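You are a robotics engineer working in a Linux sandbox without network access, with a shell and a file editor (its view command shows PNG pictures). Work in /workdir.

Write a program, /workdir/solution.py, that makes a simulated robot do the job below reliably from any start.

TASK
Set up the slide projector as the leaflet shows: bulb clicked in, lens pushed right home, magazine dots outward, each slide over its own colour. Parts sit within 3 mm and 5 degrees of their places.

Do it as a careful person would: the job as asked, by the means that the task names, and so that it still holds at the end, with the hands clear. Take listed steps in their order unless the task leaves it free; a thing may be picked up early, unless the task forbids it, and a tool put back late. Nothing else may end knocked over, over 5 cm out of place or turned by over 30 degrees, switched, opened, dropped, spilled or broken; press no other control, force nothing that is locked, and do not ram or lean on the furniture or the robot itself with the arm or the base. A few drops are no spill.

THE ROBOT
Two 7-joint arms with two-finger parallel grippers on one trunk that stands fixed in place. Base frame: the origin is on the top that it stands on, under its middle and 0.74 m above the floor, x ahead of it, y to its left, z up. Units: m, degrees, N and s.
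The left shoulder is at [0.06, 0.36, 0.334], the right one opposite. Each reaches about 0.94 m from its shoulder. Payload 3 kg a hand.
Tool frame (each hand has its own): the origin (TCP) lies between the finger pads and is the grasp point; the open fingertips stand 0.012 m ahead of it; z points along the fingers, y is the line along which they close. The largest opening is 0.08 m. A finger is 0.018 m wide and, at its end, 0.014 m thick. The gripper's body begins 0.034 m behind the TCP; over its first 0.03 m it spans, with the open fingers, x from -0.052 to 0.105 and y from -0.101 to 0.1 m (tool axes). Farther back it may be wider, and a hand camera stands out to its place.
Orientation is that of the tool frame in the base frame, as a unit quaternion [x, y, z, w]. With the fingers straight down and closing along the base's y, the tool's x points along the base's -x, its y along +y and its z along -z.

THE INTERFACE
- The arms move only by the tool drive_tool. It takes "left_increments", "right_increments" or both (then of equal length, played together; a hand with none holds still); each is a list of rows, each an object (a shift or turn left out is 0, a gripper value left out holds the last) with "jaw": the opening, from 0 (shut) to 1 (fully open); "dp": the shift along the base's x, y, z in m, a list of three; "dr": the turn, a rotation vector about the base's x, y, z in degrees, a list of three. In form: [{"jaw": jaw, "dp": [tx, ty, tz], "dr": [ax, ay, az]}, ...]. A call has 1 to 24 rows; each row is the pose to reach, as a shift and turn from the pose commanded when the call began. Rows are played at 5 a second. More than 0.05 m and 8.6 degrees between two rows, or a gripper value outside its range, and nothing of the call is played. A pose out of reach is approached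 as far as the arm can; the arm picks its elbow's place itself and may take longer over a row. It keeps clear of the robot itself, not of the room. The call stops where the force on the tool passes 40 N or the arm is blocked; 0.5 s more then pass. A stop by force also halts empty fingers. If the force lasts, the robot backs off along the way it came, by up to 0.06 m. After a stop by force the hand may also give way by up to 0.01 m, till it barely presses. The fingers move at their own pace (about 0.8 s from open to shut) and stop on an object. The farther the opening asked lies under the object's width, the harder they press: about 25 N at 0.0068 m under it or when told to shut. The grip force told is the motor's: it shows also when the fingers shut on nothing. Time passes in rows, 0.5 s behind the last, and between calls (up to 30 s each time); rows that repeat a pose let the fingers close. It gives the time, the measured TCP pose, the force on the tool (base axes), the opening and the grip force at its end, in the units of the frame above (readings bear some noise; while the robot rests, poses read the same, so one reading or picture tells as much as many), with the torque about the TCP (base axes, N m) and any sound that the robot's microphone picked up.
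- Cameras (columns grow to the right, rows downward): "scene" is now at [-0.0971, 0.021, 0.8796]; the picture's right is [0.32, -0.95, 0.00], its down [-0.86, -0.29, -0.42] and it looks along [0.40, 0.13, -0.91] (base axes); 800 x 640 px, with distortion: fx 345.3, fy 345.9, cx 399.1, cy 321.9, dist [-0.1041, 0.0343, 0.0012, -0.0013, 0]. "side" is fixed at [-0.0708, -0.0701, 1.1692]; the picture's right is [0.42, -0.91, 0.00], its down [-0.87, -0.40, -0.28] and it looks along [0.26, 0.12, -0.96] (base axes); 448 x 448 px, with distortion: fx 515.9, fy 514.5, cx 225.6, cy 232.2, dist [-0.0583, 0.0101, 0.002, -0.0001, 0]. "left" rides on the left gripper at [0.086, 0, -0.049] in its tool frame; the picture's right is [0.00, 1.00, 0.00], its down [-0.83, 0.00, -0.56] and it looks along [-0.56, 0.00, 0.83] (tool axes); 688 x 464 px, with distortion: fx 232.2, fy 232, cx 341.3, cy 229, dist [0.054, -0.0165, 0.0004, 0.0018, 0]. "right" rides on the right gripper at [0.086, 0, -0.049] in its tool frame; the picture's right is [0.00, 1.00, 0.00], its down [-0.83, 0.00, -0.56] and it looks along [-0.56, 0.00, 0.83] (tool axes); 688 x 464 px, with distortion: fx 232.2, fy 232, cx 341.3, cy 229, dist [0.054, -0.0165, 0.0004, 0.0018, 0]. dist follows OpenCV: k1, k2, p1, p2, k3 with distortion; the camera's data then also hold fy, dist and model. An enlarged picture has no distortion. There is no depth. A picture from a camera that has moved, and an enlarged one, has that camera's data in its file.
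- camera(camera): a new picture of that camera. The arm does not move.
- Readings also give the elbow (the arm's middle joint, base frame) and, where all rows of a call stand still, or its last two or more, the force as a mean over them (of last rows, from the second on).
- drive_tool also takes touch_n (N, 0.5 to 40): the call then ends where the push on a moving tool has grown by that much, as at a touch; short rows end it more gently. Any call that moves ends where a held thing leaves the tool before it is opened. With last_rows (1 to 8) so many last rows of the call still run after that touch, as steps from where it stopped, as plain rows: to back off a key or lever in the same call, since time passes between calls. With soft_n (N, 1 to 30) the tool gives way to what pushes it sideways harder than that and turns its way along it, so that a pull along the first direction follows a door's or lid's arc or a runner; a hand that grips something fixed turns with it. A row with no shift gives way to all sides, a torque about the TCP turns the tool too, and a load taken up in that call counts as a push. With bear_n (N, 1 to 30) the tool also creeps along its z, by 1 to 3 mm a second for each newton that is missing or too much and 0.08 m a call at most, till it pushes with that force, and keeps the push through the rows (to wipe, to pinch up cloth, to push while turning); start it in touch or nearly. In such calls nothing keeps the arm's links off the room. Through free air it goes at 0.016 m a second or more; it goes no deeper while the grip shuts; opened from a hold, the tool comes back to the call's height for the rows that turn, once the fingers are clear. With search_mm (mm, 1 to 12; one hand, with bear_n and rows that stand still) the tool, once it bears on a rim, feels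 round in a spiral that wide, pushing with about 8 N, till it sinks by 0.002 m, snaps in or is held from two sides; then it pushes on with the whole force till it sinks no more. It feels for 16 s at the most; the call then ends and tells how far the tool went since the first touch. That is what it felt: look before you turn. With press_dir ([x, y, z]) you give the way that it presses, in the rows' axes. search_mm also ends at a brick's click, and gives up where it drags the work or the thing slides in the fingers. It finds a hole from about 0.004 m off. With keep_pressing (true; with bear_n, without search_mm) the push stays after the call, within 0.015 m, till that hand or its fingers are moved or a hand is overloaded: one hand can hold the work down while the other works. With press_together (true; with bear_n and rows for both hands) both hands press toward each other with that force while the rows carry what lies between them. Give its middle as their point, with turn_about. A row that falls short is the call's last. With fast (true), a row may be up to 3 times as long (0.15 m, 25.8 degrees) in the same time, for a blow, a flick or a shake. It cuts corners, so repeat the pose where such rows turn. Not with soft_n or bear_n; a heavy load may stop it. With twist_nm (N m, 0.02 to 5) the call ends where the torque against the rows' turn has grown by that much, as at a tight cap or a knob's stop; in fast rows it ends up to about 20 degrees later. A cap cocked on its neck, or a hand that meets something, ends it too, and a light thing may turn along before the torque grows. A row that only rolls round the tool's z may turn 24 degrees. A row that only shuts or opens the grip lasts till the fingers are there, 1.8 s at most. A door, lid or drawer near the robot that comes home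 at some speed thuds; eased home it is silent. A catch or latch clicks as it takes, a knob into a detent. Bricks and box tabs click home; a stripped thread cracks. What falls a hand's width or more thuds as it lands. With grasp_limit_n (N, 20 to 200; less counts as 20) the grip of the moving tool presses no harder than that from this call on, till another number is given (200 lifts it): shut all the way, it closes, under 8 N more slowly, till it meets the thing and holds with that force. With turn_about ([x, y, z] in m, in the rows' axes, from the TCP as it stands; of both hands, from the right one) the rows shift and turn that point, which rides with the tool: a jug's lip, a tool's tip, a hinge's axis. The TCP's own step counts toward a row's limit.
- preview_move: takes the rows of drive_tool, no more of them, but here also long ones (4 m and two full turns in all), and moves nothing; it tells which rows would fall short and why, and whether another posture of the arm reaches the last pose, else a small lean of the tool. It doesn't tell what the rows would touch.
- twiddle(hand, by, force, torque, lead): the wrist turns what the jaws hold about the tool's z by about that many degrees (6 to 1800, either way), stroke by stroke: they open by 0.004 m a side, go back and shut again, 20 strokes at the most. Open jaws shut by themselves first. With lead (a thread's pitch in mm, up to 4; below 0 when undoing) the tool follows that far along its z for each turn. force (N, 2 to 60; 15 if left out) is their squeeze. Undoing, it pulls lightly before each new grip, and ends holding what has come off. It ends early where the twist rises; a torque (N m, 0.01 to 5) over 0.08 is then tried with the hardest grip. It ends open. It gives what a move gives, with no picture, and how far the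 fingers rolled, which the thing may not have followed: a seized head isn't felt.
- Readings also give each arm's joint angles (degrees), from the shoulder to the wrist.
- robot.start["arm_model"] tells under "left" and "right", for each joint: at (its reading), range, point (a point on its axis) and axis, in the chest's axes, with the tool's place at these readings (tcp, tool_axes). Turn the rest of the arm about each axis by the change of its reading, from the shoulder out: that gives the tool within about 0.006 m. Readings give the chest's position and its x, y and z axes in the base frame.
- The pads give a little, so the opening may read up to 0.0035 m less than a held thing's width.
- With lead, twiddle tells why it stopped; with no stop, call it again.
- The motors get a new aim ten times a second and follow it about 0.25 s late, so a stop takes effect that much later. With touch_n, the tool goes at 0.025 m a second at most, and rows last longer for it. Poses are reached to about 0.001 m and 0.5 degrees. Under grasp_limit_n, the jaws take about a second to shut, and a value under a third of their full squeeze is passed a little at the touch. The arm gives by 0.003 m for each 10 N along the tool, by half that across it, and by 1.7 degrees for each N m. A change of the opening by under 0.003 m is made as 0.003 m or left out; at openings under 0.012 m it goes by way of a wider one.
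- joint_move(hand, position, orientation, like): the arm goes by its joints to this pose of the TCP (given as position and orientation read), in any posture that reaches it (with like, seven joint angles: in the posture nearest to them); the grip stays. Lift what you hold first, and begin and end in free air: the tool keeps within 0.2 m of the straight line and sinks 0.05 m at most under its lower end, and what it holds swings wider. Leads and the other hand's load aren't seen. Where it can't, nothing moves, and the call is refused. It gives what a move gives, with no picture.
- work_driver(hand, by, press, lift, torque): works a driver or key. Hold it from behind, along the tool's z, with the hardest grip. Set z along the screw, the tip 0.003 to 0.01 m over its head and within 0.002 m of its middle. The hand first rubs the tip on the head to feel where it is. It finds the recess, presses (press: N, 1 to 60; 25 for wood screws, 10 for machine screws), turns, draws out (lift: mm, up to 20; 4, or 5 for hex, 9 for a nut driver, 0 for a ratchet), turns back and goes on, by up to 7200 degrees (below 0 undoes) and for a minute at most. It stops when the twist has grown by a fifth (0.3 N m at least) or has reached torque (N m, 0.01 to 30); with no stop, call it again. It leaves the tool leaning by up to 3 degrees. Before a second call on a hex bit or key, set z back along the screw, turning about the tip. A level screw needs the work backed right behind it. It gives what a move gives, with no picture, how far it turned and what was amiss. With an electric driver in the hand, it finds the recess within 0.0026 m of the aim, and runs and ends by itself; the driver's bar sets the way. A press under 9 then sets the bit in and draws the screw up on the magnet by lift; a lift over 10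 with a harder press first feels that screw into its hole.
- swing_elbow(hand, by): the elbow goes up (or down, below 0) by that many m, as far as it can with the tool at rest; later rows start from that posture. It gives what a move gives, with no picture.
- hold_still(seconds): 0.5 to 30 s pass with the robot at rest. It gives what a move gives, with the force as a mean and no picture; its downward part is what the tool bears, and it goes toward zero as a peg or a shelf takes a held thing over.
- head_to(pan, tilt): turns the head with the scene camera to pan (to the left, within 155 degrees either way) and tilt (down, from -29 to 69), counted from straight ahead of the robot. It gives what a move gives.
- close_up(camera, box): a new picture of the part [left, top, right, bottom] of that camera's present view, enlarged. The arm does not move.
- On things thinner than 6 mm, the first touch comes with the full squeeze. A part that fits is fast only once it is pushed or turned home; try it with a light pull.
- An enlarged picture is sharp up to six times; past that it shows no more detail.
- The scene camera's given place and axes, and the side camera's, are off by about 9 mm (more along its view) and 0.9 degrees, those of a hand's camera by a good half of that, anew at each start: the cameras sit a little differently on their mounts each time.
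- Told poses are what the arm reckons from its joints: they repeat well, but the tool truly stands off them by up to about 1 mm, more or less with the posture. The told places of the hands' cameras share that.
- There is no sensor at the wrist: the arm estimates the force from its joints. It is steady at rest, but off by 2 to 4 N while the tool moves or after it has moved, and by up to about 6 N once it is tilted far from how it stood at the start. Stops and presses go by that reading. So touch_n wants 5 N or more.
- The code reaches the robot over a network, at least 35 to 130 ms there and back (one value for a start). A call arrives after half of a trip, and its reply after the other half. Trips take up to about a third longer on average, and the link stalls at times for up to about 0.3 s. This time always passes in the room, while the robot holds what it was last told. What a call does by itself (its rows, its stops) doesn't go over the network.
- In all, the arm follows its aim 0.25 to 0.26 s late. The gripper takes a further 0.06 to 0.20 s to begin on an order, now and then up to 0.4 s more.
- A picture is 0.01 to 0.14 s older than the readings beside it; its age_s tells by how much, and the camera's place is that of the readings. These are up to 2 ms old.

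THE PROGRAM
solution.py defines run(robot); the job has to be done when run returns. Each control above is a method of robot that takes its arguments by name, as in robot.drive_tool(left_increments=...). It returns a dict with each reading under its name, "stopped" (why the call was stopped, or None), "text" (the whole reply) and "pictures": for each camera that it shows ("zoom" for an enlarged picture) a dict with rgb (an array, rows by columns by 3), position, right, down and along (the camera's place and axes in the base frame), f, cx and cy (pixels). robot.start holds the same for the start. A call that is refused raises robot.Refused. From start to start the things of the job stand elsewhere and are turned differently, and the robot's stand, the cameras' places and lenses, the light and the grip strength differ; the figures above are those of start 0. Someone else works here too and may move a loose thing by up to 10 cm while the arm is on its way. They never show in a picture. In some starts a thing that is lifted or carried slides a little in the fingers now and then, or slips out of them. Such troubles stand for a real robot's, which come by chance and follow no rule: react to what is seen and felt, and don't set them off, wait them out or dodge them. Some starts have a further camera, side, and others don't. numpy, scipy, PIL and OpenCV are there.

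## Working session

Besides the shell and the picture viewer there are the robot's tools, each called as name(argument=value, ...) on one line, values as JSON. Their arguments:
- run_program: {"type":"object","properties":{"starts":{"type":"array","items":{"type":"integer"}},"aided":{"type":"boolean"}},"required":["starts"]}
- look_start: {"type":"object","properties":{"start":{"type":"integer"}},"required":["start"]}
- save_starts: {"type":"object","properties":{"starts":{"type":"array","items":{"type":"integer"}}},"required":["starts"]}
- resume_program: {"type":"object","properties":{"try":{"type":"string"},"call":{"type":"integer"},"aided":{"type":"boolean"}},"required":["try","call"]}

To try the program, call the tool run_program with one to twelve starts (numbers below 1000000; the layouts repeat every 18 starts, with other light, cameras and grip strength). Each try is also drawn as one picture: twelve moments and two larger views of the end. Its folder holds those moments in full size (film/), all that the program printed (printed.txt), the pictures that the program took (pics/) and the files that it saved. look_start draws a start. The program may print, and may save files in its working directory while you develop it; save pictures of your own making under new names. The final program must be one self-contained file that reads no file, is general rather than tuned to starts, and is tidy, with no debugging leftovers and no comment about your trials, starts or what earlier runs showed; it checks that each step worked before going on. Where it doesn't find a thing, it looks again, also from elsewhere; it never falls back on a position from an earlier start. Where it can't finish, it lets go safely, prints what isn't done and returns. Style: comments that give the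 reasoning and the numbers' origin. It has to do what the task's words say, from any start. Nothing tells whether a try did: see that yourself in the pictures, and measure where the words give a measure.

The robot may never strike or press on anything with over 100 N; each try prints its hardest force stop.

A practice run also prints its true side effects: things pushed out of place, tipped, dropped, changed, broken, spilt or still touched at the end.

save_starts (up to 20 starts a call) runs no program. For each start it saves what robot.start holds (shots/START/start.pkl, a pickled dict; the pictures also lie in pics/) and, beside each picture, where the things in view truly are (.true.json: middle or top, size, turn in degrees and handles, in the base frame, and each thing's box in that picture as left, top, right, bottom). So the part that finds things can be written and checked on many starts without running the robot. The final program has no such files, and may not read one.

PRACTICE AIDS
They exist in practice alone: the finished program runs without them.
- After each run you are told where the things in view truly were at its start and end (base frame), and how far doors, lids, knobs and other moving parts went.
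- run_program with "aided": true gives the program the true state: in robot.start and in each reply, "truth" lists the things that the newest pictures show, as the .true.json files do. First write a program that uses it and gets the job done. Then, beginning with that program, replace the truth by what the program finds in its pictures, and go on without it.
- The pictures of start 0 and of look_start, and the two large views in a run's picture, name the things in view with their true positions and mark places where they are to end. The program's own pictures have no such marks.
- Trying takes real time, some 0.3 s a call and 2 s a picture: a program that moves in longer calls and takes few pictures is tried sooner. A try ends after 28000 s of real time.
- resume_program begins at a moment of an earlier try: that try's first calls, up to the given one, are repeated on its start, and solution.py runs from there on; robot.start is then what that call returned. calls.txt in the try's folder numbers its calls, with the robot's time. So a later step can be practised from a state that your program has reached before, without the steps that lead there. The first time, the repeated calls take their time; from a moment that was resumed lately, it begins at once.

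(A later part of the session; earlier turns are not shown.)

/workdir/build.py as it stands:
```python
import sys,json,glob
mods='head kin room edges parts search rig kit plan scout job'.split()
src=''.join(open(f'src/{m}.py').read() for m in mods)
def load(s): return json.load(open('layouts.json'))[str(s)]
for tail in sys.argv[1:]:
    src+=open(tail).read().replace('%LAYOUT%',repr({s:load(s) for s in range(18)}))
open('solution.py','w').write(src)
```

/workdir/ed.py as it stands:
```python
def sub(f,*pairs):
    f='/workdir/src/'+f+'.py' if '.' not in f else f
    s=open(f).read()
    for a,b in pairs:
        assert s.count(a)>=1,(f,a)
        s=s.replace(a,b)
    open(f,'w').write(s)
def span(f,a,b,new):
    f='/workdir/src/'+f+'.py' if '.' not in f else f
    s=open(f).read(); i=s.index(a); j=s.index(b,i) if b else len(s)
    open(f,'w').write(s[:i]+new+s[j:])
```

```bash
cd /workdir; ls; wc -l src/*.py devtail.py; grep -n "room = best" -B25 -A15 src/plan.py
```

```text
a.py
az.json
ba.py
build.py
cache
dev.py
devtail.py
dump.py
dv.py
e1.py
ed.py
ex.py
feet_med.pkl
footdata.pkl
layouts.json
lg.sh
m.jpg
m_fing.py
m_parts.py
m_proj.pkl
m_proj.py
m_proj2.pkl
m_proj2.py
measure.py
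mont.py
mounts.pkl
o1.txt
o2.txt
old_job.txt
pics
rect.py
runs
s1
s2
scene_true.pkl
shots
show.py
solution.py
src
src_v1
st5.py
start0
stats.py
summ.py
sv.py
t10.py
t11.py
t12.py
t13.py
t14.py
t15.py
t16.py
t17.py
t18.py
t19.py
t2.py
t20.py
t21.py
t22.py
t23.py
t24.py
t25.py
t26.py
t27.py
t28.py
t29.py
t3.py
t30.py
t31.py
t32.py
t33.py
t34.py
t35.py
t36.py
t37.py
t38.py
t39.py
t4.py
t40.py
t41.py
t42.py
t43.py
t5.py
t6.py
t7.py
t8.py
t9.py
t_kin.py
t_plan.py
v
x1.py
x10.py
x2.py
x3.py
x4.py
x5.py
x6.py
x7.py
x8.py
x9.py
   283 src/edges.py
    11 src/head.py
   431 src/job.py
   153 src/kin.py
   148 src/kit.py
   189 src/parts.py
   247 src/plan.py
   170 src/rig.py
   273 src/room.py
   340 src/scout.py
   121 src/search.py
   121 devtail.py
  2487 total
144-        """
145-        T, rng, found = self.where(part), np.random.default_rng(len(self.failures)), []
146-        for grip in part.spare if len(part.rolls) > 1 else ():
147-            hull = hand_boxes(min(grip.width + 0.007, 0.08))
148-            holds = np.array([roll @ grip.T for roll in part.rolls])
149-            gaps = np.minimum(*space.tool_gap(T @ holds, hull))
150-            for hold in holds[np.argsort(-gaps)[:2]] if gaps.max() > -0.008 else ():
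151-                errors = rng.uniform(-1, 1, (60, 6)) * [0.002, 0, 0.002, *np.radians([6, 6, 10])]
152-                tries = hold @ np.array([twist(error) for error in errors])
153-                gaps = np.minimum(*space.tool_gap(T @ tries, hull))
154-                found.append((gaps.max(), Grip(tries[np.argmax(gaps)], grip.width, grip.cost + 1)))
155-        return [grip for gap, grip in sorted(found, key=lambda entry: -entry[0])[:24] if gap > 0.001]
156-
157-    def plan_pick(self, part, without=(), aside=False):
158-        """The cheapest way to take a part, to put it in or just aside: (cost, hand, grip, visit)."""
159-        best, known, picks = (np.inf, None, None, None), {}, {}
160-        spaces = {hand: self.space(hand, [part, *without]) for hand in OTHER}
161-        rounds = [(0, part.grips), (0, part.spare), (1, part.grips), (1, part.spare), (2, part.grips), (2, part.spare), (1, None)]
162-        for changes, some in rounds:
163-            if some is None:
164-                some = self.odd_grips(spaces["left"], part) if best[0] > RELAY_COST + 7 else []
165-            for grip, hand in itertools.product(sorted(some, key=lambda grip: grip.cost), OTHER):
166-                # No seat costs less than one, and that much is always to come.
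167-                rest = 1 + changes * HANDOVER_COST if isinstance(part, Plate) else (
168-                    RELAY_COST if changes else 1 if some is part.grips else np.inf)
169:                room = best[0] - grip.cost - (0 if aside else rest)
170-                if not room > 0.5:
171-                    continue
172-                if (hand, id(grip)) not in picks:
173-                    picks[hand, id(grip)] = self.pick_visit(spaces[hand], part, self.where(part), grip, room)
174-                visit = picks[hand, id(grip)]
175-                cost = grip.cost + visit.cost
176-                if visit.cost < room:
177-                    cost += 0 if aside else self.onward(hand, part, grip, changes, known, best[0] - cost)
178-                    if cost < best[0]:
179-                        best = (cost, hand, grip, visit)
180-        return best
181-
182-    @staticmethod
183-    def resting(part):
184-        """How a held part is best put down: with the hand above it and clear of the table, tilted only if need be."""
```

```bash
cd /workdir; python3 - <<'E'
from ed import *
sub('plan',("""                room = best[0] - grip.cost - (0 if aside else rest)
                if not room > 0.5:
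                    continue
""","""                least = grip.cost + (0 if aside else rest)
                if least + 0.5 >= best[0]:
                    continue
                room = best[0] - least
"""))
E
python3 build.py devtail.py; cat src/job.py
```

```text
# ---------------------------------------------------------------- doing the job
TOUCH = 8  # N; twice the error of the force reading, and half of what shoves the projector along the table
CLICK = (22, 32)  # N; the bulb's socket takes it at some 15, and no push fit needs over 30
DOTS = np.array([[PITCH * (k - 2), -29.3, 17.5] for k in range(5)]) / 1000  # their middles, in the magazine's frame


class Job(Scout):
    def move(self, hand, poses, step=0.02, **options):
        trouble = self.rig.glide(hand, poses, step, **options)
        if trouble:
            raise Setback(f"the {hand} hand didn't get there: {trouble}")

    def withdraw(self, hand):
        """Draw the open fingers straight back, slowly at first."""
        tool = self.rig.tool(hand)
        self.rig.glide(hand, [tool @ shift(z=-back) for back in (0.003, 0.008, 0.015, 0.025, HOVER)])

    def grasp(self, hand, part, T, grip, visit):
        """From the visit's first pose, close the fingers on the part, which was seen at T."""
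        rig = self.rig
        hold, opening = visit.choice
        tool = T @ hold
        try:
            self.move(hand, [tool @ shift(z=-0.06)])
            if isinstance(part, Plate) and abs(hold[0, 2]) > 0.9:
                # Beside a plate that lies flat, the fingertips feel for the ground and stay just clear of it.
                self.move(hand, [tool @ shift(z=-0.004)], 0.005, touch_n=TOUCH)
                if rig.glide(hand, [tool @ shift(z=0.008)], 0.0007, touch_n=TOUCH):
                    hold = hold @ shift(z=(inv(tool) @ rig.tool(hand))[2, 3] - 0.0005)
            self.move(hand, [T @ hold], 0.005, touch_n=TOUCH)
            rig.jaws(hand, 0)
            if not self.fills(hand, grip):
                rig.jaws(hand, opening)
                raise Setback(f"the fingers missed the {part.name}")
        except Setback:
            rig.glide(hand, [tool @ shift(z=-HOVER)], 0.01)
            part.sure = False
            raise
        self.failures.pop()
        part.holder, part.T, part.grip, part.fast = hand, inv(hold), grip, False

    def fills(self, hand, grip):
        """Whether the opening fits this grip. The pads give by up to 3.5 mm; on a slide, by one."""
        return max(grip.width - 0.004, 0.001) < self.rig.width(hand) < grip.width + 0.002

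    def pick(self, part, aside=False):
        rig = self.rig
        self.empty_hands()
        for _ in range(6):
            _, hand, grip, visit = self.plan_pick(part, aside=aside)
            if hand is None:
                self.clear_way(part)
                continue
            self.park(OTHER[hand])
            self.visit(hand, visit, visit.choice[1])
            before = self.where(part)
            self.find(hand, part)
            distance, angle = apart(before, self.where(part))
            if distance < 0.006 and angle < 5 and self.has_room(hand, part, *visit.choice):
                break
            self.failures.pop()
        else:
            raise Setback(f"no hand gets at the {part.name}")
        # A part that is in its seat, or on the way in, comes out the way it went in.
        home, mouth = self.where(part.home), np.array(part.entry[-1]) / 1000
        offset = (inv(home) @ self.where(part) - part.seat)[:3, 3]
        inside = np.linalg.norm(np.cross(offset, unit(mouth))) < 0.008 and 0 < (mouth - offset) @ unit(mouth) < 0.08
        out = home[:3, :3] @ unit(mouth) * ((mouth - offset) @ unit(mouth)) if inside else 0.006 * Z
        self.grasp(hand, part, self.where(part), grip, visit)
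        part.sure = part.level  # an edge-on look tells enough only of a plate that stood level
        self.move(hand, [shift(*way) @ rig.tool(hand) for way in (0.002 * unit(out), out, out + 0.054 * Z)], 0.01)

    def empty_hands(self):
        for hand in OTHER:
            for part in self.load(hand):
                self.set_down(part)

    def has_room(self, hand, part, hold, opening):
        """Whether the way to this hold is still free, once the things close to it have been measured too."""
        tool = self.where(part) @ hold
        boxes, halves = stacked(hand_boxes(opening))
        boxes = np.array(sampled([tool @ shift(z=-HOVER), tool]))[:, None] @ boxes

        def gap(other):
            return box_gap(boxes, halves, *stacked(placed(self.where(other), other.boxes))).min()

        others = [other for other in self.known() if other is not part and other.holder not in OTHER]
        for other in others:
            if other.holder is None and not other.sure and gap(other) < 0.012:
                self.refine(hand, other)
        return all(gap(other) > 0 for other in others)

    def clear_way(self, part):
        """Where a neighbour leaves no room to take a part, set that neighbour aside; its turn comes later anyway."""
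        others = [other for other in self.steps if other is not part and other.holder is None and not isinstance(other, Plate)]
        for other in sorted(others, key=lambda other: apart(other.T, self.where(part))[0])[:2]:
            if self.plan_pick(part, [other])[1] and self.plan_pick(other, aside=True)[1]:
                self.pick(other, aside=True)
                self.check_hold(other)
                return self.set_down(other)
        raise Setback(f"no hand has room to take the {part.name}")

    def check_hold(self, part):
        """See how the part lies in the fingers. It can slide between the pads, and swing about their line."""
        hand = part.holder
        self.rig.rest()
        if self.rig.width(hand) < 0.001:
            self.lose(part)
            raise Setback(f"the {part.name} has slipped out")
        if part.edge_on():
            return
        tool, T = self.rig.tool(hand), self.where(part)
        sighting = self.measure(self.picture(hand, part, 0.008), part, [0.002, 0.0003, 0.002, 1, 3, 1], 0.005, tool)
        if sighting.found < part.least + 0.12:
            pads = tool @ shift(z=PAD)
            swings = [pads @ turn("y", angle) @ inv(pads) @ T for angle in (0, 12, -12, 25, -25, 40, -40, 55, -55, 75, -75)]
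            wider = self.climb(self.picture(hand, part, 0.025), part, swings, [0.005, 0.0005, 0.005, 2, 8, 2], 0.01, 0.00025,
                               lambda sighting: sighting.found * min(sighting.share, 0.6), 15, pads)[1]
            sighting = wider if wider.found > 1.5 * sighting.found else sighting  # among so many poses, chance does more
        if not shows(part, sighting):
            part.grip = part.grip._replace(cost=np.inf)
            raise Setback(f"the {part.name} has slipped")
        distance, angle = apart(sighting.T, T)
        if distance > 0.0012 or angle > 1.7:  # less than that is the fit's own scatter
            self.note(part, sighting.T, hand)
        part.sure = True

    def end_shows(self, plate):
        """Whether a plate that stands edge-on to the hand's camera ends where it should, against a dark ground."""
        shot, T = self.picture(plate.holder, plate, 0.008), self.where(plate)
        tips = apply(T, SIGNS * plate.boxes[0][1] * [0, 1, 1])
        tip = tips[np.argmin(shot.project(tips)[:, 1])]
        beyond = unit(np.cross(shot.pose[:3, 0], tip - shot.eye))
        along = np.arange(-0.005, 0.004, 0.0002)
        shown = shot.sample(shot.channels, shot.project(tip + along[:, None] * beyond))
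        ended = np.linalg.norm((shown - shown[:5].mean(0)) * [0.4, 1, 1], axis=1) > 0.25  # shade mustn't pass for the end
        if not shot.sees(tip[None], self.screens(tip, plate))[0] or not (ended.any() or plate.level):
            return True
        # Its corner is rounded by 0.2 mm; what the other hand has measured may be off by a further millimetre.
        return abs(along[np.argmax(ended)] + 0.0002) < (0.0014 if plate.level else 0.0024)

    def show_face(self, part):
        """A plate held by its faces stands edge-on to that hand's camera; only the other one sees how it lies."""
        hand, side = part.holder, np.sign(FOOT[part.holder][1])
        # The fingers point toward the other arm or ahead, with a face of the plate turned up.
        ways = [(dip / 25, [shift(x, side * 0.05, 0.22) @ turn("z", -side * heading) @ turn("y", 90 + dip) @ turn("z", roll)], None)
                for x in (0.32, 0.42) for heading in (0, 45, 90) for dip in (10, 25, 40) for roll in (90, -90)]
        visit = self.best_visit(self.space(hand), ways, self.hull(hand))
        if visit.poses is None:
            raise Setback(f"the {part.name} can't be held up")
        self.park(OTHER[hand])
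        self.visit(hand, visit)
        T = self.where(part)
        viewer = self.view(corners(placed(T, part.boxes)), np.sign(T[2, 0]) * T[:3, 0], 0.18, part)
        pads = self.rig.tool(hand) @ shift(z=PAD)
        swings = [pads @ turn("y", angle) @ inv(pads) @ T for angle in (0, 15, -15, 30, -30)]
        sighting = self.climb(self.picture(viewer, part, 0.02), part, swings, [0.005, 0.001, 0.005, 1, 8, 1], 0.012, 0.00025,
                              lambda sighting: sighting.found * min(sighting.share, 0.8), 10, pads)[1]
        if sighting.share < 0.5 or not shows(part, sighting):
            raise Setback(f"the {viewer} hand doesn't see the {part.name}")
        self.failures.pop()
        self.note(part, sighting.T, hand)
        part.sure = True

    def set_down(self, part):
        rig, hand = self.rig, part.holder
        visit = self.plan_rest(part)
        if visit.poses is None:
            raise Setback(f"there is no room to set the {part.name} down")
        self.park(OTHER[hand])
        self.visit(hand, visit)
        low = visit.poses[-1]
        if not rig.glide(hand, [shift(z=0.008) @ low], 0.004, touch_n=TOUCH):
            rig.glide(hand, [shift(z=-0.026) @ low], 0.0015, touch_n=TOUCH)
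        self.failures.pop()
        rig.jaws(hand, rig.width(hand) + 0.012)
        self.note(part, visit.choice, None)
        part.level = part.sure = False
        self.withdraw(hand)
        self.find(hand, part)

    def hand_over(self, part, grip, give, take):
        rig, giver, taker = self.rig, part.holder, OTHER[part.holder]
        self.park(taker)
        self.visit(giver, give)
        self.check_hold(part)
        self.visit(taker, take, take.choice[1])
        sighting = self.measure(self.picture(taker, part, 0.005), part, [0.0015] * 3 + [1.5] * 3, 0.005)
        if not shows(part, sighting):
            raise Setback(f"the {taker} hand doesn't see the {part.name}")
        width = part.grip.width
        self.grasp(taker, part, sighting.T, grip, take)
        self.failures.pop()
        rig.jaws(giver, width + 0.008)
        self.withdraw(giver)

    def check_home(self, hand, part, near):
        """Measure the part's home anew, as a whole or near the seat, which is what the hand has to hit."""
        home = part.home
        around = placed(pose(part.seat[:3, 3]), [box(-70, 70, -70, 70, -35, 10)]) if near else home.boxes
        shot = self.rig.shot(hand, corners(placed(self.where(home), around)))
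        spread, reach = ([0.001, 0.001, 0.0005, 0.1, 0.1, 0.2], 0.003) if near else ([0.003, 0.003, 0.0007, 0.1, 0.1, 1], 0.007)
        sighting = self.measure(shot, home, spread, reach, seeds=range(3))
        if sighting.share > 0.1 and sighting.found > home.least:
            self.note(home, sighting.T, home.holder)
        elif sighting.share > 0.1 and not near:
            home.sure = False
            raise Setback(f"the {home.name} isn't where it was")

    def push_home(self, hand, part, landing, feel):
        """From the mouth of its seat, ease the part in until it touches. Gives whether that was at the end."""
        rig = self.rig
        *_, near, seated = self.entry_poses(part, landing, part.T)
        way, depth = unit(seated[:3, 3] - near[:3, 3]), apart(seated, near)[0]

        def short():
            return (seated[:3, 3] - rig.tool(hand)[:3, 3]) @ way

        def astray():
            return np.linalg.norm(np.cross(seated[:3, 3] - rig.tool(hand)[:3, 3], way))

        def push(distance, step, force):
            return rig.glide(hand, [shift(*way * distance) @ rig.tool(hand)], step, touch_n=force)

        rig.sounds.clear()
        if not rig.glide(hand, [near, near, shift(*way * -0.004) @ seated], 0.003, touch_n=TOUCH):
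            push(0.012, 0.001, TOUCH)
        if feel and short() > part.slack and rig.width(hand) > 0.001:
            rig.do("drive_tool", **{hand + "_increments": [{"dp": [0, 0, 0]}] * 2}, bear_n=TOUCH, search_mm=4, press_dir=way.tolist())
            if short() < depth - 0.008 and astray() < 0.005:
                push(short() + 0.008, 0.001, TOUCH)
        for force in CLICK if part.name == "bulb" and short() < 0.006 and astray() < 0.005 else ():
            if "snap" not in rig.sounds:
                push(0.014, 0.001, force)
        if short() < part.slack and astray() < 0.005 and (part.name != "bulb" or "snap" in rig.sounds):
            return True
        rig.glide(hand, [shift(*way * (short() - depth)) @ rig.tool(hand)], 0.005)
        return False

    def put_in(self, part, visit):
        rig, hand, landing = self.rig, part.holder, visit.choice
        self.park(OTHER[hand])
        self.visit(hand, visit)
        self.check_hold(part)
        self.check_home(hand, part, False)
        way = self.entry_poses(part, landing, part.T)[:-1]
        self.move(hand, way, 0.005, touch_n=TOUCH)
        edge_on = part.edge_on()
        try:
            for feel in (False, True):
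                self.check_hold(part)
                if edge_on and not self.end_shows(part):
                    raise Setback(f"the {part.name} seems to have slipped")
                self.check_home(hand, part, True)
                if self.push_home(hand, part, landing, feel):
                    break
            else:
                raise Setback(f"the {part.name} doesn't go in")
        except Setback:
            rig.glide(hand, way[::-1], 0.01)
            raise
        self.failures.pop()
        rig.jaws(hand, part.grip.width + part.play)
        part.holder, part.T = part.home, part.seat @ turn("z", round(yaw_of(landing)))
        part.fast, part.level, part.sure = True, False, False
        self.withdraw(hand)
        self.check_home(hand, part, True)
        if edge_on:
            self.inspect(part)
        else:
            sighting = self.measure(self.picture(hand, part, 0.006), part, [0.002] * 3 + [2] * 3, 0.006)
            if not shows(part, sighting):
                raise Setback(f"the {part.name} doesn't show in its place")
            self.note(part, sighting.T, part.home)
        if not self.sits_home(part):
            raise Setback(f"the {part.name} isn't right home")

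    def sits_home(self, part):
        """Whether a part, as just measured, is in its seat; then it counts as put in.

        The seat holds a part true, so the bounds only allow for the measuring. The bulb has to have clicked.
        """
        seen = inv(self.where(part.home)) @ self.where(part)
        seat = min((part.seat @ turn("z", round(yaw_of(landing))) for _, landing in part.landings), key=lambda T: apart(T, seen)[1])
        distance, angle = apart(seat, seen)
        part.sure = distance < 0.0035 and angle < 8 and (part.fast or part.name != "bulb")
        if part.sure:
            part.holder, part.T, part.level = part.home, seat, True
        return part.sure

    def read_dots(self, magazine):
        """The colours along the side of the magazine that is taken for its front, or None if it is bare."""
        T = self.where(magazine)
        hand = self.view(apply(T, DOTS), -T[:3, 1], 0.2, magazine)
        self.find(hand, magazine)
        shot = self.picture(hand, magazine, 0.03)
        dots = shot.project(apply(self.where(magazine), DOTS[:, None] + 0.003 * SIGNS * [1, 0, 1]))
        # Shade dims and tints all the dots alike, so only their differences count.
        shown = shot.sample(Colours(shot).channels, dots).mean(1)
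        shown -= shown.mean(0)
        if shown[:, 1].std() < 0.25:  # in warmth the dots scatter by 0.8, a bare side by 0.02
            return None
        return max(itertools.permutations(COLOURS), key=lambda order: (shown * [PAINTS[colour][:3] for colour in order]).sum())

    def face_dots(self, magazine):
        """The magazine's two sides differ only by the dots; look until they have been seen."""
        for _ in range(2):
            try:
                if self.read_dots(magazine):
                    return
            except Setback:
                if magazine.T is None:
                    raise
            magazine.T = magazine.T @ HALF_TURN

    def install(self, part):
        """Take a part and put it in, with changes of grip if need be."""
        if not part.home.sure:
            self.inspect(part.home)
        if part.holder not in OTHER and not (part.sure or part.level and part.holder is None):
            self.inspect(part)
            if self.sits_home(part):
                return
        if part.name == "magazine" and part.holder is None:
            self.face_dots(part)
        for changes in range(6):
            if part.holder not in OTHER:
                self.pick(part)
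            self.check_hold(part)
            if not part.sure:
                self.show_face(part)
            visit = self.seat_visit(part.holder, part, part.T, part.grip.width) if part.seats_with(part.grip) else NOWHERE
            bearable = visit.cost - 3 * changes  # each change of grip makes the next one less welcome
            if bearable > (HANDOVER_COST + 3 if isinstance(part, Plate) else RELAY_COST):
                cost, *meeting = self.plan_handover(part) if isinstance(part, Plate) else [np.inf]
                if cost + HANDOVER_COST < bearable:
                    self.hand_over(part, *meeting)
                    continue
                if visit.poses is None or not isinstance(part, Plate):
                    self.set_down(part)
                    continue
            return self.put_in(part, visit)
        raise Setback(f"no hand can put the {part.name} in")

    def allot_slots(self, magazine):
        """Read the dots of the magazine in its tray; each slide belongs over its own colour."""
        order = self.read_dots(magazine)
        if order is None:
            magazine.T, magazine.sure = magazine.T @ HALF_TURN, False
            raise Setback("the magazine's dots don't face outward")
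        for dot, colour in zip(DOTS, order):
            self.kit[colour + " slide"].seat[0, 3] = dot[0]

    def recover(self):
        """See what the hands still hold, and where everything else is."""
        rig = self.rig
        rig.rest()
        for hand in OTHER:
            for part in self.load(hand):
                part.level = part.sure = False
                if rig.width(hand) < 0.001:
                    self.lose(part)
        self.survey()
        if any(part.holder in OTHER and part.grip.cost == np.inf for part in self.steps):
            self.empty_hands()

    def todo(self):
        return [part for part in self.steps if not (part.holder is part.home and part.sure)]

    def next_part(self):
        """The leaflet leaves the slides' order free, so one that is easy to get at goes first."""
        todo = self.todo()
        if todo[0].home.name != "magazine":
            return todo[0]
        for part in todo:
            if part.holder is not None:
                return part
        costs = []
        for part in todo:
            costs.append(self.plan_pick(part)[0])
            if costs[-1] < 10:
                break
        return todo[int(np.argmin(costs))]

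    def prepare(self):
        """Get the arms out of the head's view, over whatever may stand there, and align the hands' cameras."""
        self.unseen = [box(420, 800, -500, 500, 0, 268), box(50, 650, -700, 700, 0, 120)]
        self.park_both()
        for hand in OTHER:
            if not self.rig.calibrate(hand):
                raise Setback(f"the {hand} camera doesn't make out the fingers")
        self.rig.do("head_to", pan=0, tilt=66)

    def work(self):
        """Go on from whatever state things are in, until a last look from the head finds nothing amiss."""
        if self.table is None:
            self.prepare()
        for _ in range(3):
            self.recover()
            if not self.todo():
                return
            while self.todo():
                part = self.next_part()
                self.install(part)
                if part.name == "magazine":
                    self.allot_slots(part)

    def run(self):
        """Give up only after a dozen setbacks with no step gained."""
        setbacks, least = 0, len(self.steps)
        while setbacks < 12:
            try:
                self.work()
                break
            except Setback as setback:
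                print(f"Setback: {setback}.")
                setbacks = setbacks + 1 if len(self.todo()) >= least else 1
                least = min(least, len(self.todo()))
        for leave in (self.empty_hands, self.park_both):
            try:
                leave()
            except Setback as setback:
                print(f"Setback: {setback}.")
        left = ", ".join(part.name for part in self.todo())
        print(f"Not done: {left}." if left else "The projector is set up.")


def run(robot):
    Job(Rig(robot)).run()
```

run_program(starts=[7,8,9,10,11,2], aided=true)

```text
start 7: the program ran to its end; ended at 676 s after 446 calls; force stops 0; side effects: none; picture: runs/029_start7/film.png
truly, at the start (base frame, m): slide projector middle [0.233, 0.094, 0.059], turned -25.0 degrees; condenser lens middle [0.298, 0.364, 0.03], turned -112.0 degrees; heat filter middle [0.281, 0.323, 0.03], turned -112.0 degrees; lamp house cover middle [0.445, 0.424, 0.048], turned -27.0 degrees; projection lens middle [0.328, -0.139, 0.03], turned -113.0 degrees; slide magazine middle [0.326, -0.308, 0.014], turned -147.0 degrees; red slide middle [0.177, -0.232, 0.029], turned -77.0 degrees; white slide middle [0.152, -0.126, 0.029], turned -77.0 degrees; blue slide middle [0.185, -0.267, 0.029], turned -77.0 degrees; yellow slide middle [0.161, -0.161, 0.029], turned -77.0 degrees; green slide middle [0.169, -0.197, 0.029], turned -77.0 degrees; projector bulb middle [0.035, 0.508, 0.014], turned -17.0 degrees; leaflet middle [0.531, 0.091, 0.133], turned -96.0 degrees; glass rack middle [0.29, 0.344, 0.01], turned -112.0 degrees; lens cradle middle [0.326, -0.143, 0.008], turned -113.0 degrees
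truly, at the end (base frame, m): slide projector middle [0.233, 0.094, 0.059], turned -25.0 degrees; condenser lens middle [0.202, 0.155, 0.084], turned -25.0 degrees; heat filter middle [0.234, 0.14, 0.084], turned -25.0 degrees; lamp house cover middle [0.201, 0.154, 0.098], turned -25.0 degrees; projection lens middle [0.319, 0.1, 0.083], turned -25.0 degrees; slide magazine middle [0.21, 0.044, 0.064], turned -25.0 degrees; red slide middle [0.17, 0.062, 0.079], turned 155.0 degrees; white slide middle [0.19, 0.053, 0.079], turned -25.0 degrees; blue slide middle [0.21, 0.044, 0.079], turned -25.0 degrees; yellow slide middle [0.23, 0.036, 0.079], turned -25.0 degrees; green slide middle [0.25, 0.027, 0.079], turned -25.0 degrees
Setback: the left arm would come too near the robot.
The projector is set up.

start 8: the program ran to its end; ended at 621 s after 434 calls; force stops 0; side effects: none; picture: runs/029_start8/film.png
truly, at the start (base frame, m): slide projector middle [0.287, 0.183, 0.059], turned -8.0 degrees; condenser lens middle [0.257, 0.405, 0.03], turned -57.0 degrees; heat filter middle [0.281, 0.368, 0.03], turned -57.0 degrees; lamp house cover middle [0.412, 0.446, 0.048], turned -62.0 degrees; projection lens middle [0.463, -0.007, 0.03], turned -93.0 degrees; slide magazine middle [0.388, -0.141, 0.014], turned 21.0 degrees; red slide middle [0.25, -0.096, 0.029], turned -62.0 degrees; white slide middle [0.199, 0.0, 0.029], turned -62.0 degrees; blue slide middle [0.267, -0.128, 0.029], turned -62.0 degrees; yellow slide middle [0.216, -0.032, 0.029], turned -62.0 degrees; green slide middle [0.233, -0.064, 0.029], turned -62.0 degrees; lens cradle middle [0.463, -0.011, 0.008], turned -93.0 degrees; lamp block middle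 [0.26, 0.545, 0.01], turned -90.0 degrees; leaflet middle [0.631, 0.257, 0.133], turned -92.0 degrees; glass rack middle [0.269, 0.387, 0.01], turned -57.0 degrees
truly, at the end (base frame, m): slide projector middle [0.287, 0.183, 0.059], turned -8.0 degrees; condenser lens middle [0.239, 0.233, 0.084], turned -8.0 degrees; heat filter middle [0.275, 0.227, 0.084], turned -8.0 degrees; lamp house cover middle [0.237, 0.232, 0.098], turned -8.0 degrees; projection lens middle [0.367, 0.215, 0.083], turned -8.0 degrees; slide magazine middle [0.28, 0.129, 0.064], turned -8.0 degrees; red slide middle [0.236, 0.135, 0.079], turned -8.0 degrees; white slide middle [0.258, 0.132, 0.079], turned -8.0 degrees; blue slide middle [0.28, 0.129, 0.079], turned -8.0 degrees; yellow slide middle [0.301, 0.126, 0.079], turned -8.0 degrees; green slide middle [0.323, 0.123, 0.079], turned -8.0 degrees; lamp block middle [0.26, 0.545, 0.01], turned -90.0 degrees; glass rack middle [0.269, 0.387, 0.01], turned -57.0 degrees
Setback: the green slide seems to have slipped.
The projector is set up.

start 9: the program ran to its end; ended at 838 s after 526 calls; force stops 0; side effects: none; picture: runs/029_start9/film.png
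truly, at the start (base frame, m): slide projector middle [0.354, 0.034, 0.059], turned -167.0 degrees; condenser lens middle [0.222, 0.239, 0.03], turned -92.0 degrees; heat filter middle [0.221, 0.195, 0.03], turned -92.0 degrees; lamp house cover middle [0.38, 0.278, 0.048], turned 59.0 degrees; projection lens middle [0.447, -0.154, 0.03], turned -93.0 degrees; slide magazine middle [0.476, -0.282, 0.014], turned 84.0 degrees; red slide middle [0.218, -0.3, 0.029], turned -54.0 degrees; white slide middle [0.154, -0.213, 0.029], turned -54.0 degrees; blue slide middle [0.24, -0.329, 0.029], turned -54.0 degrees; yellow slide middle [0.176, -0.242, 0.029], turned -54.0 degrees; green slide middle [0.197, -0.271, 0.029], turned -54.0 degrees; projector bulb middle [0.139, 0.213, 0.014], turned -74.0 degrees; leaflet middle [0.632, 0.007, 0.133], turned -91.0 degrees; lens cradle middle [0.446, -0.158, 0.008], turned -93.0 degrees; slide rack middle [0.197, -0.271, 0.009], turned -54.0 degrees
truly, at the end (base frame, m): slide projector middle [0.354, 0.034, 0.059], turned -167.0 degrees; condenser lens middle [0.417, 0.005, 0.084], turned -167.0 degrees; heat filter middle [0.382, -0.003, 0.084], turned -166.0 degrees; lamp house cover middle [0.418, 0.005, 0.098], turned 13.0 degrees; projection lens middle [0.291, -0.024, 0.083], turned -167.0 degrees; slide magazine middle [0.343, 0.086, 0.064], turned -167.0 degrees; red slide middle [0.386, 0.096, 0.079], turned 13.0 degrees; white slide middle [0.364, 0.091, 0.079], turned 13.0 degrees; blue slide middle [0.343, 0.086, 0.079], turned -167.0 degrees; yellow slide middle [0.322, 0.082, 0.079], turned -167.0 degrees; green slide middle [0.3, 0.077, 0.079], turned 13.0 degrees; projector bulb middle [0.455,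 0.014, 0.088], turned 46.0 degrees
Setback: the left arm would come too near the robot.
Setback: the left arm would come too near the robot.
Setback: the green slide seems to have slipped.
Setback: the left arm would come too near the robot.
The projector is set up.

start 10: the program ran to its end; ended at 658 s after 431 calls; force stops 0; side effects: none; picture: runs/029_start10/film.png
truly, at the start (base frame, m): slide projector middle [0.293, 0.167, 0.059], turned -100.0 degrees; condenser lens middle [0.197, 0.397, 0.03], turned -98.0 degrees; heat filter middle [0.191, 0.353, 0.03], turned -98.0 degrees; lamp house cover middle [0.388, 0.451, 0.048], turned -168.0 degrees; projection lens middle [0.472, 0.02, 0.023], turned -10.0 degrees; slide magazine middle [0.546, -0.215, 0.014], turned 114.0 degrees; red slide middle [0.28, -0.171, 0.029], turned -104.0 degrees; white slide middle [0.307, -0.066, 0.029], turned -104.0 degrees; blue slide middle [0.272, -0.206, 0.029], turned -104.0 degrees; yellow slide middle [0.298, -0.101, 0.029], turned -104.0 degrees; green slide middle [0.289, -0.136, 0.029], turned -104.0 degrees; projector bulb middle [0.325, 0.581, 0.014], turned -95.0 degrees; leaflet middle [0.628, 0.206, 0.133], turned -90.0 degrees; lamp block middle [0.26, 0.495, 0.01], turned -90.0 degrees; glass rack middle [0.194, 0.375, 0.01], turned -98.0 degrees
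truly, at the end (base frame, m): slide projector middle [0.293, 0.167, 0.059], turned -100.0 degrees; condenser lens middle [0.343, 0.213, 0.084], turned -99.0 degrees; heat filter middle [0.338, 0.178, 0.084], turned -100.0 degrees; lamp house cover middle [0.343, 0.213, 0.098], turned 80.0 degrees; projection lens middle [0.321, 0.086, 0.083], turned -100.0 degrees; slide magazine middle [0.239, 0.176, 0.064], turned -100.0 degrees; red slide middle [0.247, 0.219, 0.079], turned -99.0 degrees; white slide middle [0.244, 0.197, 0.079], turned -100.0 degrees; blue slide middle [0.24, 0.176, 0.079], turned -100.0 degrees; yellow slide middle [0.236, 0.154, 0.079], turned -100.0 degrees; green slide middle [0.231, 0.133, 0.079], turned -100.0 degrees; projector bulb middle [0.35, 0.251, 0.088], turned -6.0 degrees; lamp block middle [0.26, 0.495, 0.01], turned -90.0 degrees
The projector is set up.

start 11: the program ran to its end; ended at 737 s after 515 calls; force stops 0; side effects: none; picture: runs/029_start11/film.png
truly, at the start (base frame, m): slide projector middle [0.317, 0.22, 0.059], turned -101.0 degrees; condenser lens middle [0.226, 0.459, 0.03], turned -74.0 degrees; heat filter middle [0.239, 0.416, 0.03], turned -74.0 degrees; lamp house cover middle [0.395, 0.544, 0.048], turned 174.0 degrees; projection lens middle [0.426, 0.017, 0.03], turned -84.0 degrees; slide magazine middle [0.585, -0.105, 0.014], turned 45.0 degrees; red slide middle [0.309, -0.129, 0.029], turned -78.0 degrees; white slide middle [0.287, -0.024, 0.029], turned -78.0 degrees; blue slide middle [0.317, -0.165, 0.029], turned -78.0 degrees; yellow slide middle [0.295, -0.059, 0.029], turned -78.0 degrees; green slide middle [0.302, -0.094, 0.029], turned -78.0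 degrees; projector bulb middle [0.143, 0.565, 0.014], turned 111.0 degrees; lens cradle middle [0.426, 0.013, 0.008], turned -84.0 degrees; glass rack middle [0.232, 0.437, 0.01], turned -74.0 degrees; lamp block middle [0.209, 0.559, 0.01], turned -104.0 degrees; leaflet middle [0.576, 0.247, 0.133], turned -89.0 degrees
truly, at the end (base frame, m): slide projector middle [0.317, 0.22, 0.059], turned -101.0 degrees; condenser lens middle [0.369, 0.265, 0.084], turned -102.0 degrees; heat filter middle [0.362, 0.229, 0.084], turned -101.0 degrees; lamp house cover middle [0.368, 0.267, 0.098], turned 79.0 degrees; projection lens middle [0.344, 0.138, 0.083], turned -102.0 degrees; slide magazine middle [0.264, 0.231, 0.064], turned -101.0 degrees; red slide middle [0.273, 0.275, 0.079], turned -101.0 degrees; white slide middle [0.27, 0.253, 0.079], turned -101.0 degrees; blue slide middle [0.264, 0.232, 0.079], turned -101.0 degrees; yellow slide middle [0.26, 0.21, 0.079], turned -101.0 degrees; green slide middle [0.257, 0.188, 0.079], turned -101.0 degrees; projector bulb middle [0.376, 0.303, 0.088], turned -55.0 degrees; lamp block middle [0.209, 0.559, 0.01], turned -104.0 degrees; glass rack middle [0.232, 0.437, 0.01], turned -74.0 degrees
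Setback: the condenser seems to have slipped.
The projector is set up.

start 2: the program ran to its end; ended at 839 s after 554 calls; force stops 0; side effects: none; picture: runs/029_start2/film.png
truly, at the start (base frame, m): slide projector middle [0.271, 0.219, 0.059], turned -100.0 degrees; condenser lens middle [0.188, 0.45, 0.03], turned -85.0 degrees; heat filter middle [0.193, 0.406, 0.03], turned -85.0 degrees; lamp house cover middle [0.405, 0.547, 0.048], turned 1.0 degrees; projection lens middle [0.458, 0.084, 0.023], turned 111.0 degrees; slide magazine middle [0.506, -0.188, 0.014], turned 43.0 degrees; red slide middle [0.167, -0.084, 0.029], turned -103.0 degrees; white slide middle [0.192, 0.021, 0.029], turned -103.0 degrees; blue slide middle [0.159, -0.119, 0.029], turned -103.0 degrees; yellow slide middle [0.184, -0.014, 0.029], turned -103.0 degrees; green slide middle [0.175, -0.049, 0.029], turned -103.0 degrees; leaflet middle [0.648, 0.183, 0.133], turned -90.0 degrees; lamp block middle [0.26, 0.545, 0.01], turned -90.0 degrees; lens cradle middle [0.425, -0.025, 0.008], turned -90.0 degrees; glass rack middle [0.191, 0.428, 0.01], turned -85.0 degrees
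truly, at the end (base frame, m): slide projector middle [0.271, 0.219, 0.059], turned -100.0 degrees; condenser lens middle [0.321, 0.265, 0.084], turned -100.0 degrees; heat filter middle [0.316, 0.229, 0.084], turned -100.0 degrees; lamp house cover middle [0.322, 0.266, 0.098], turned -100.0 degrees; projection lens middle [0.299, 0.137, 0.083], turned -100.0 degrees; slide magazine middle [0.219, 0.228, 0.064], turned -100.0 degrees; red slide middle [0.227, 0.271, 0.079], turned -100.0 degrees; white slide middle [0.222, 0.25, 0.079], turned -100.0 degrees; blue slide middle [0.218, 0.229, 0.079], turned 80.0 degrees; yellow slide middle [0.216, 0.207, 0.079], turned -100.0 degrees; green slide middle [0.211, 0.185, 0.079], turned -100.0 degrees; lamp block middle [0.26, 0.545, 0.01], turned -90.0 degrees; glass rack middle [0.191, 0.428, 0.01], turned -84.0 degrees
Setback: the right arm didn't get there: row 10 (row 10: joint 5, 6 at its end (1 is at the shoulder); short by 0.012 m and 2.0 degrees).
Setback: the blue slide doesn't go in.
Setback: the red slide seems to have slipped.
The projector is set up.
```

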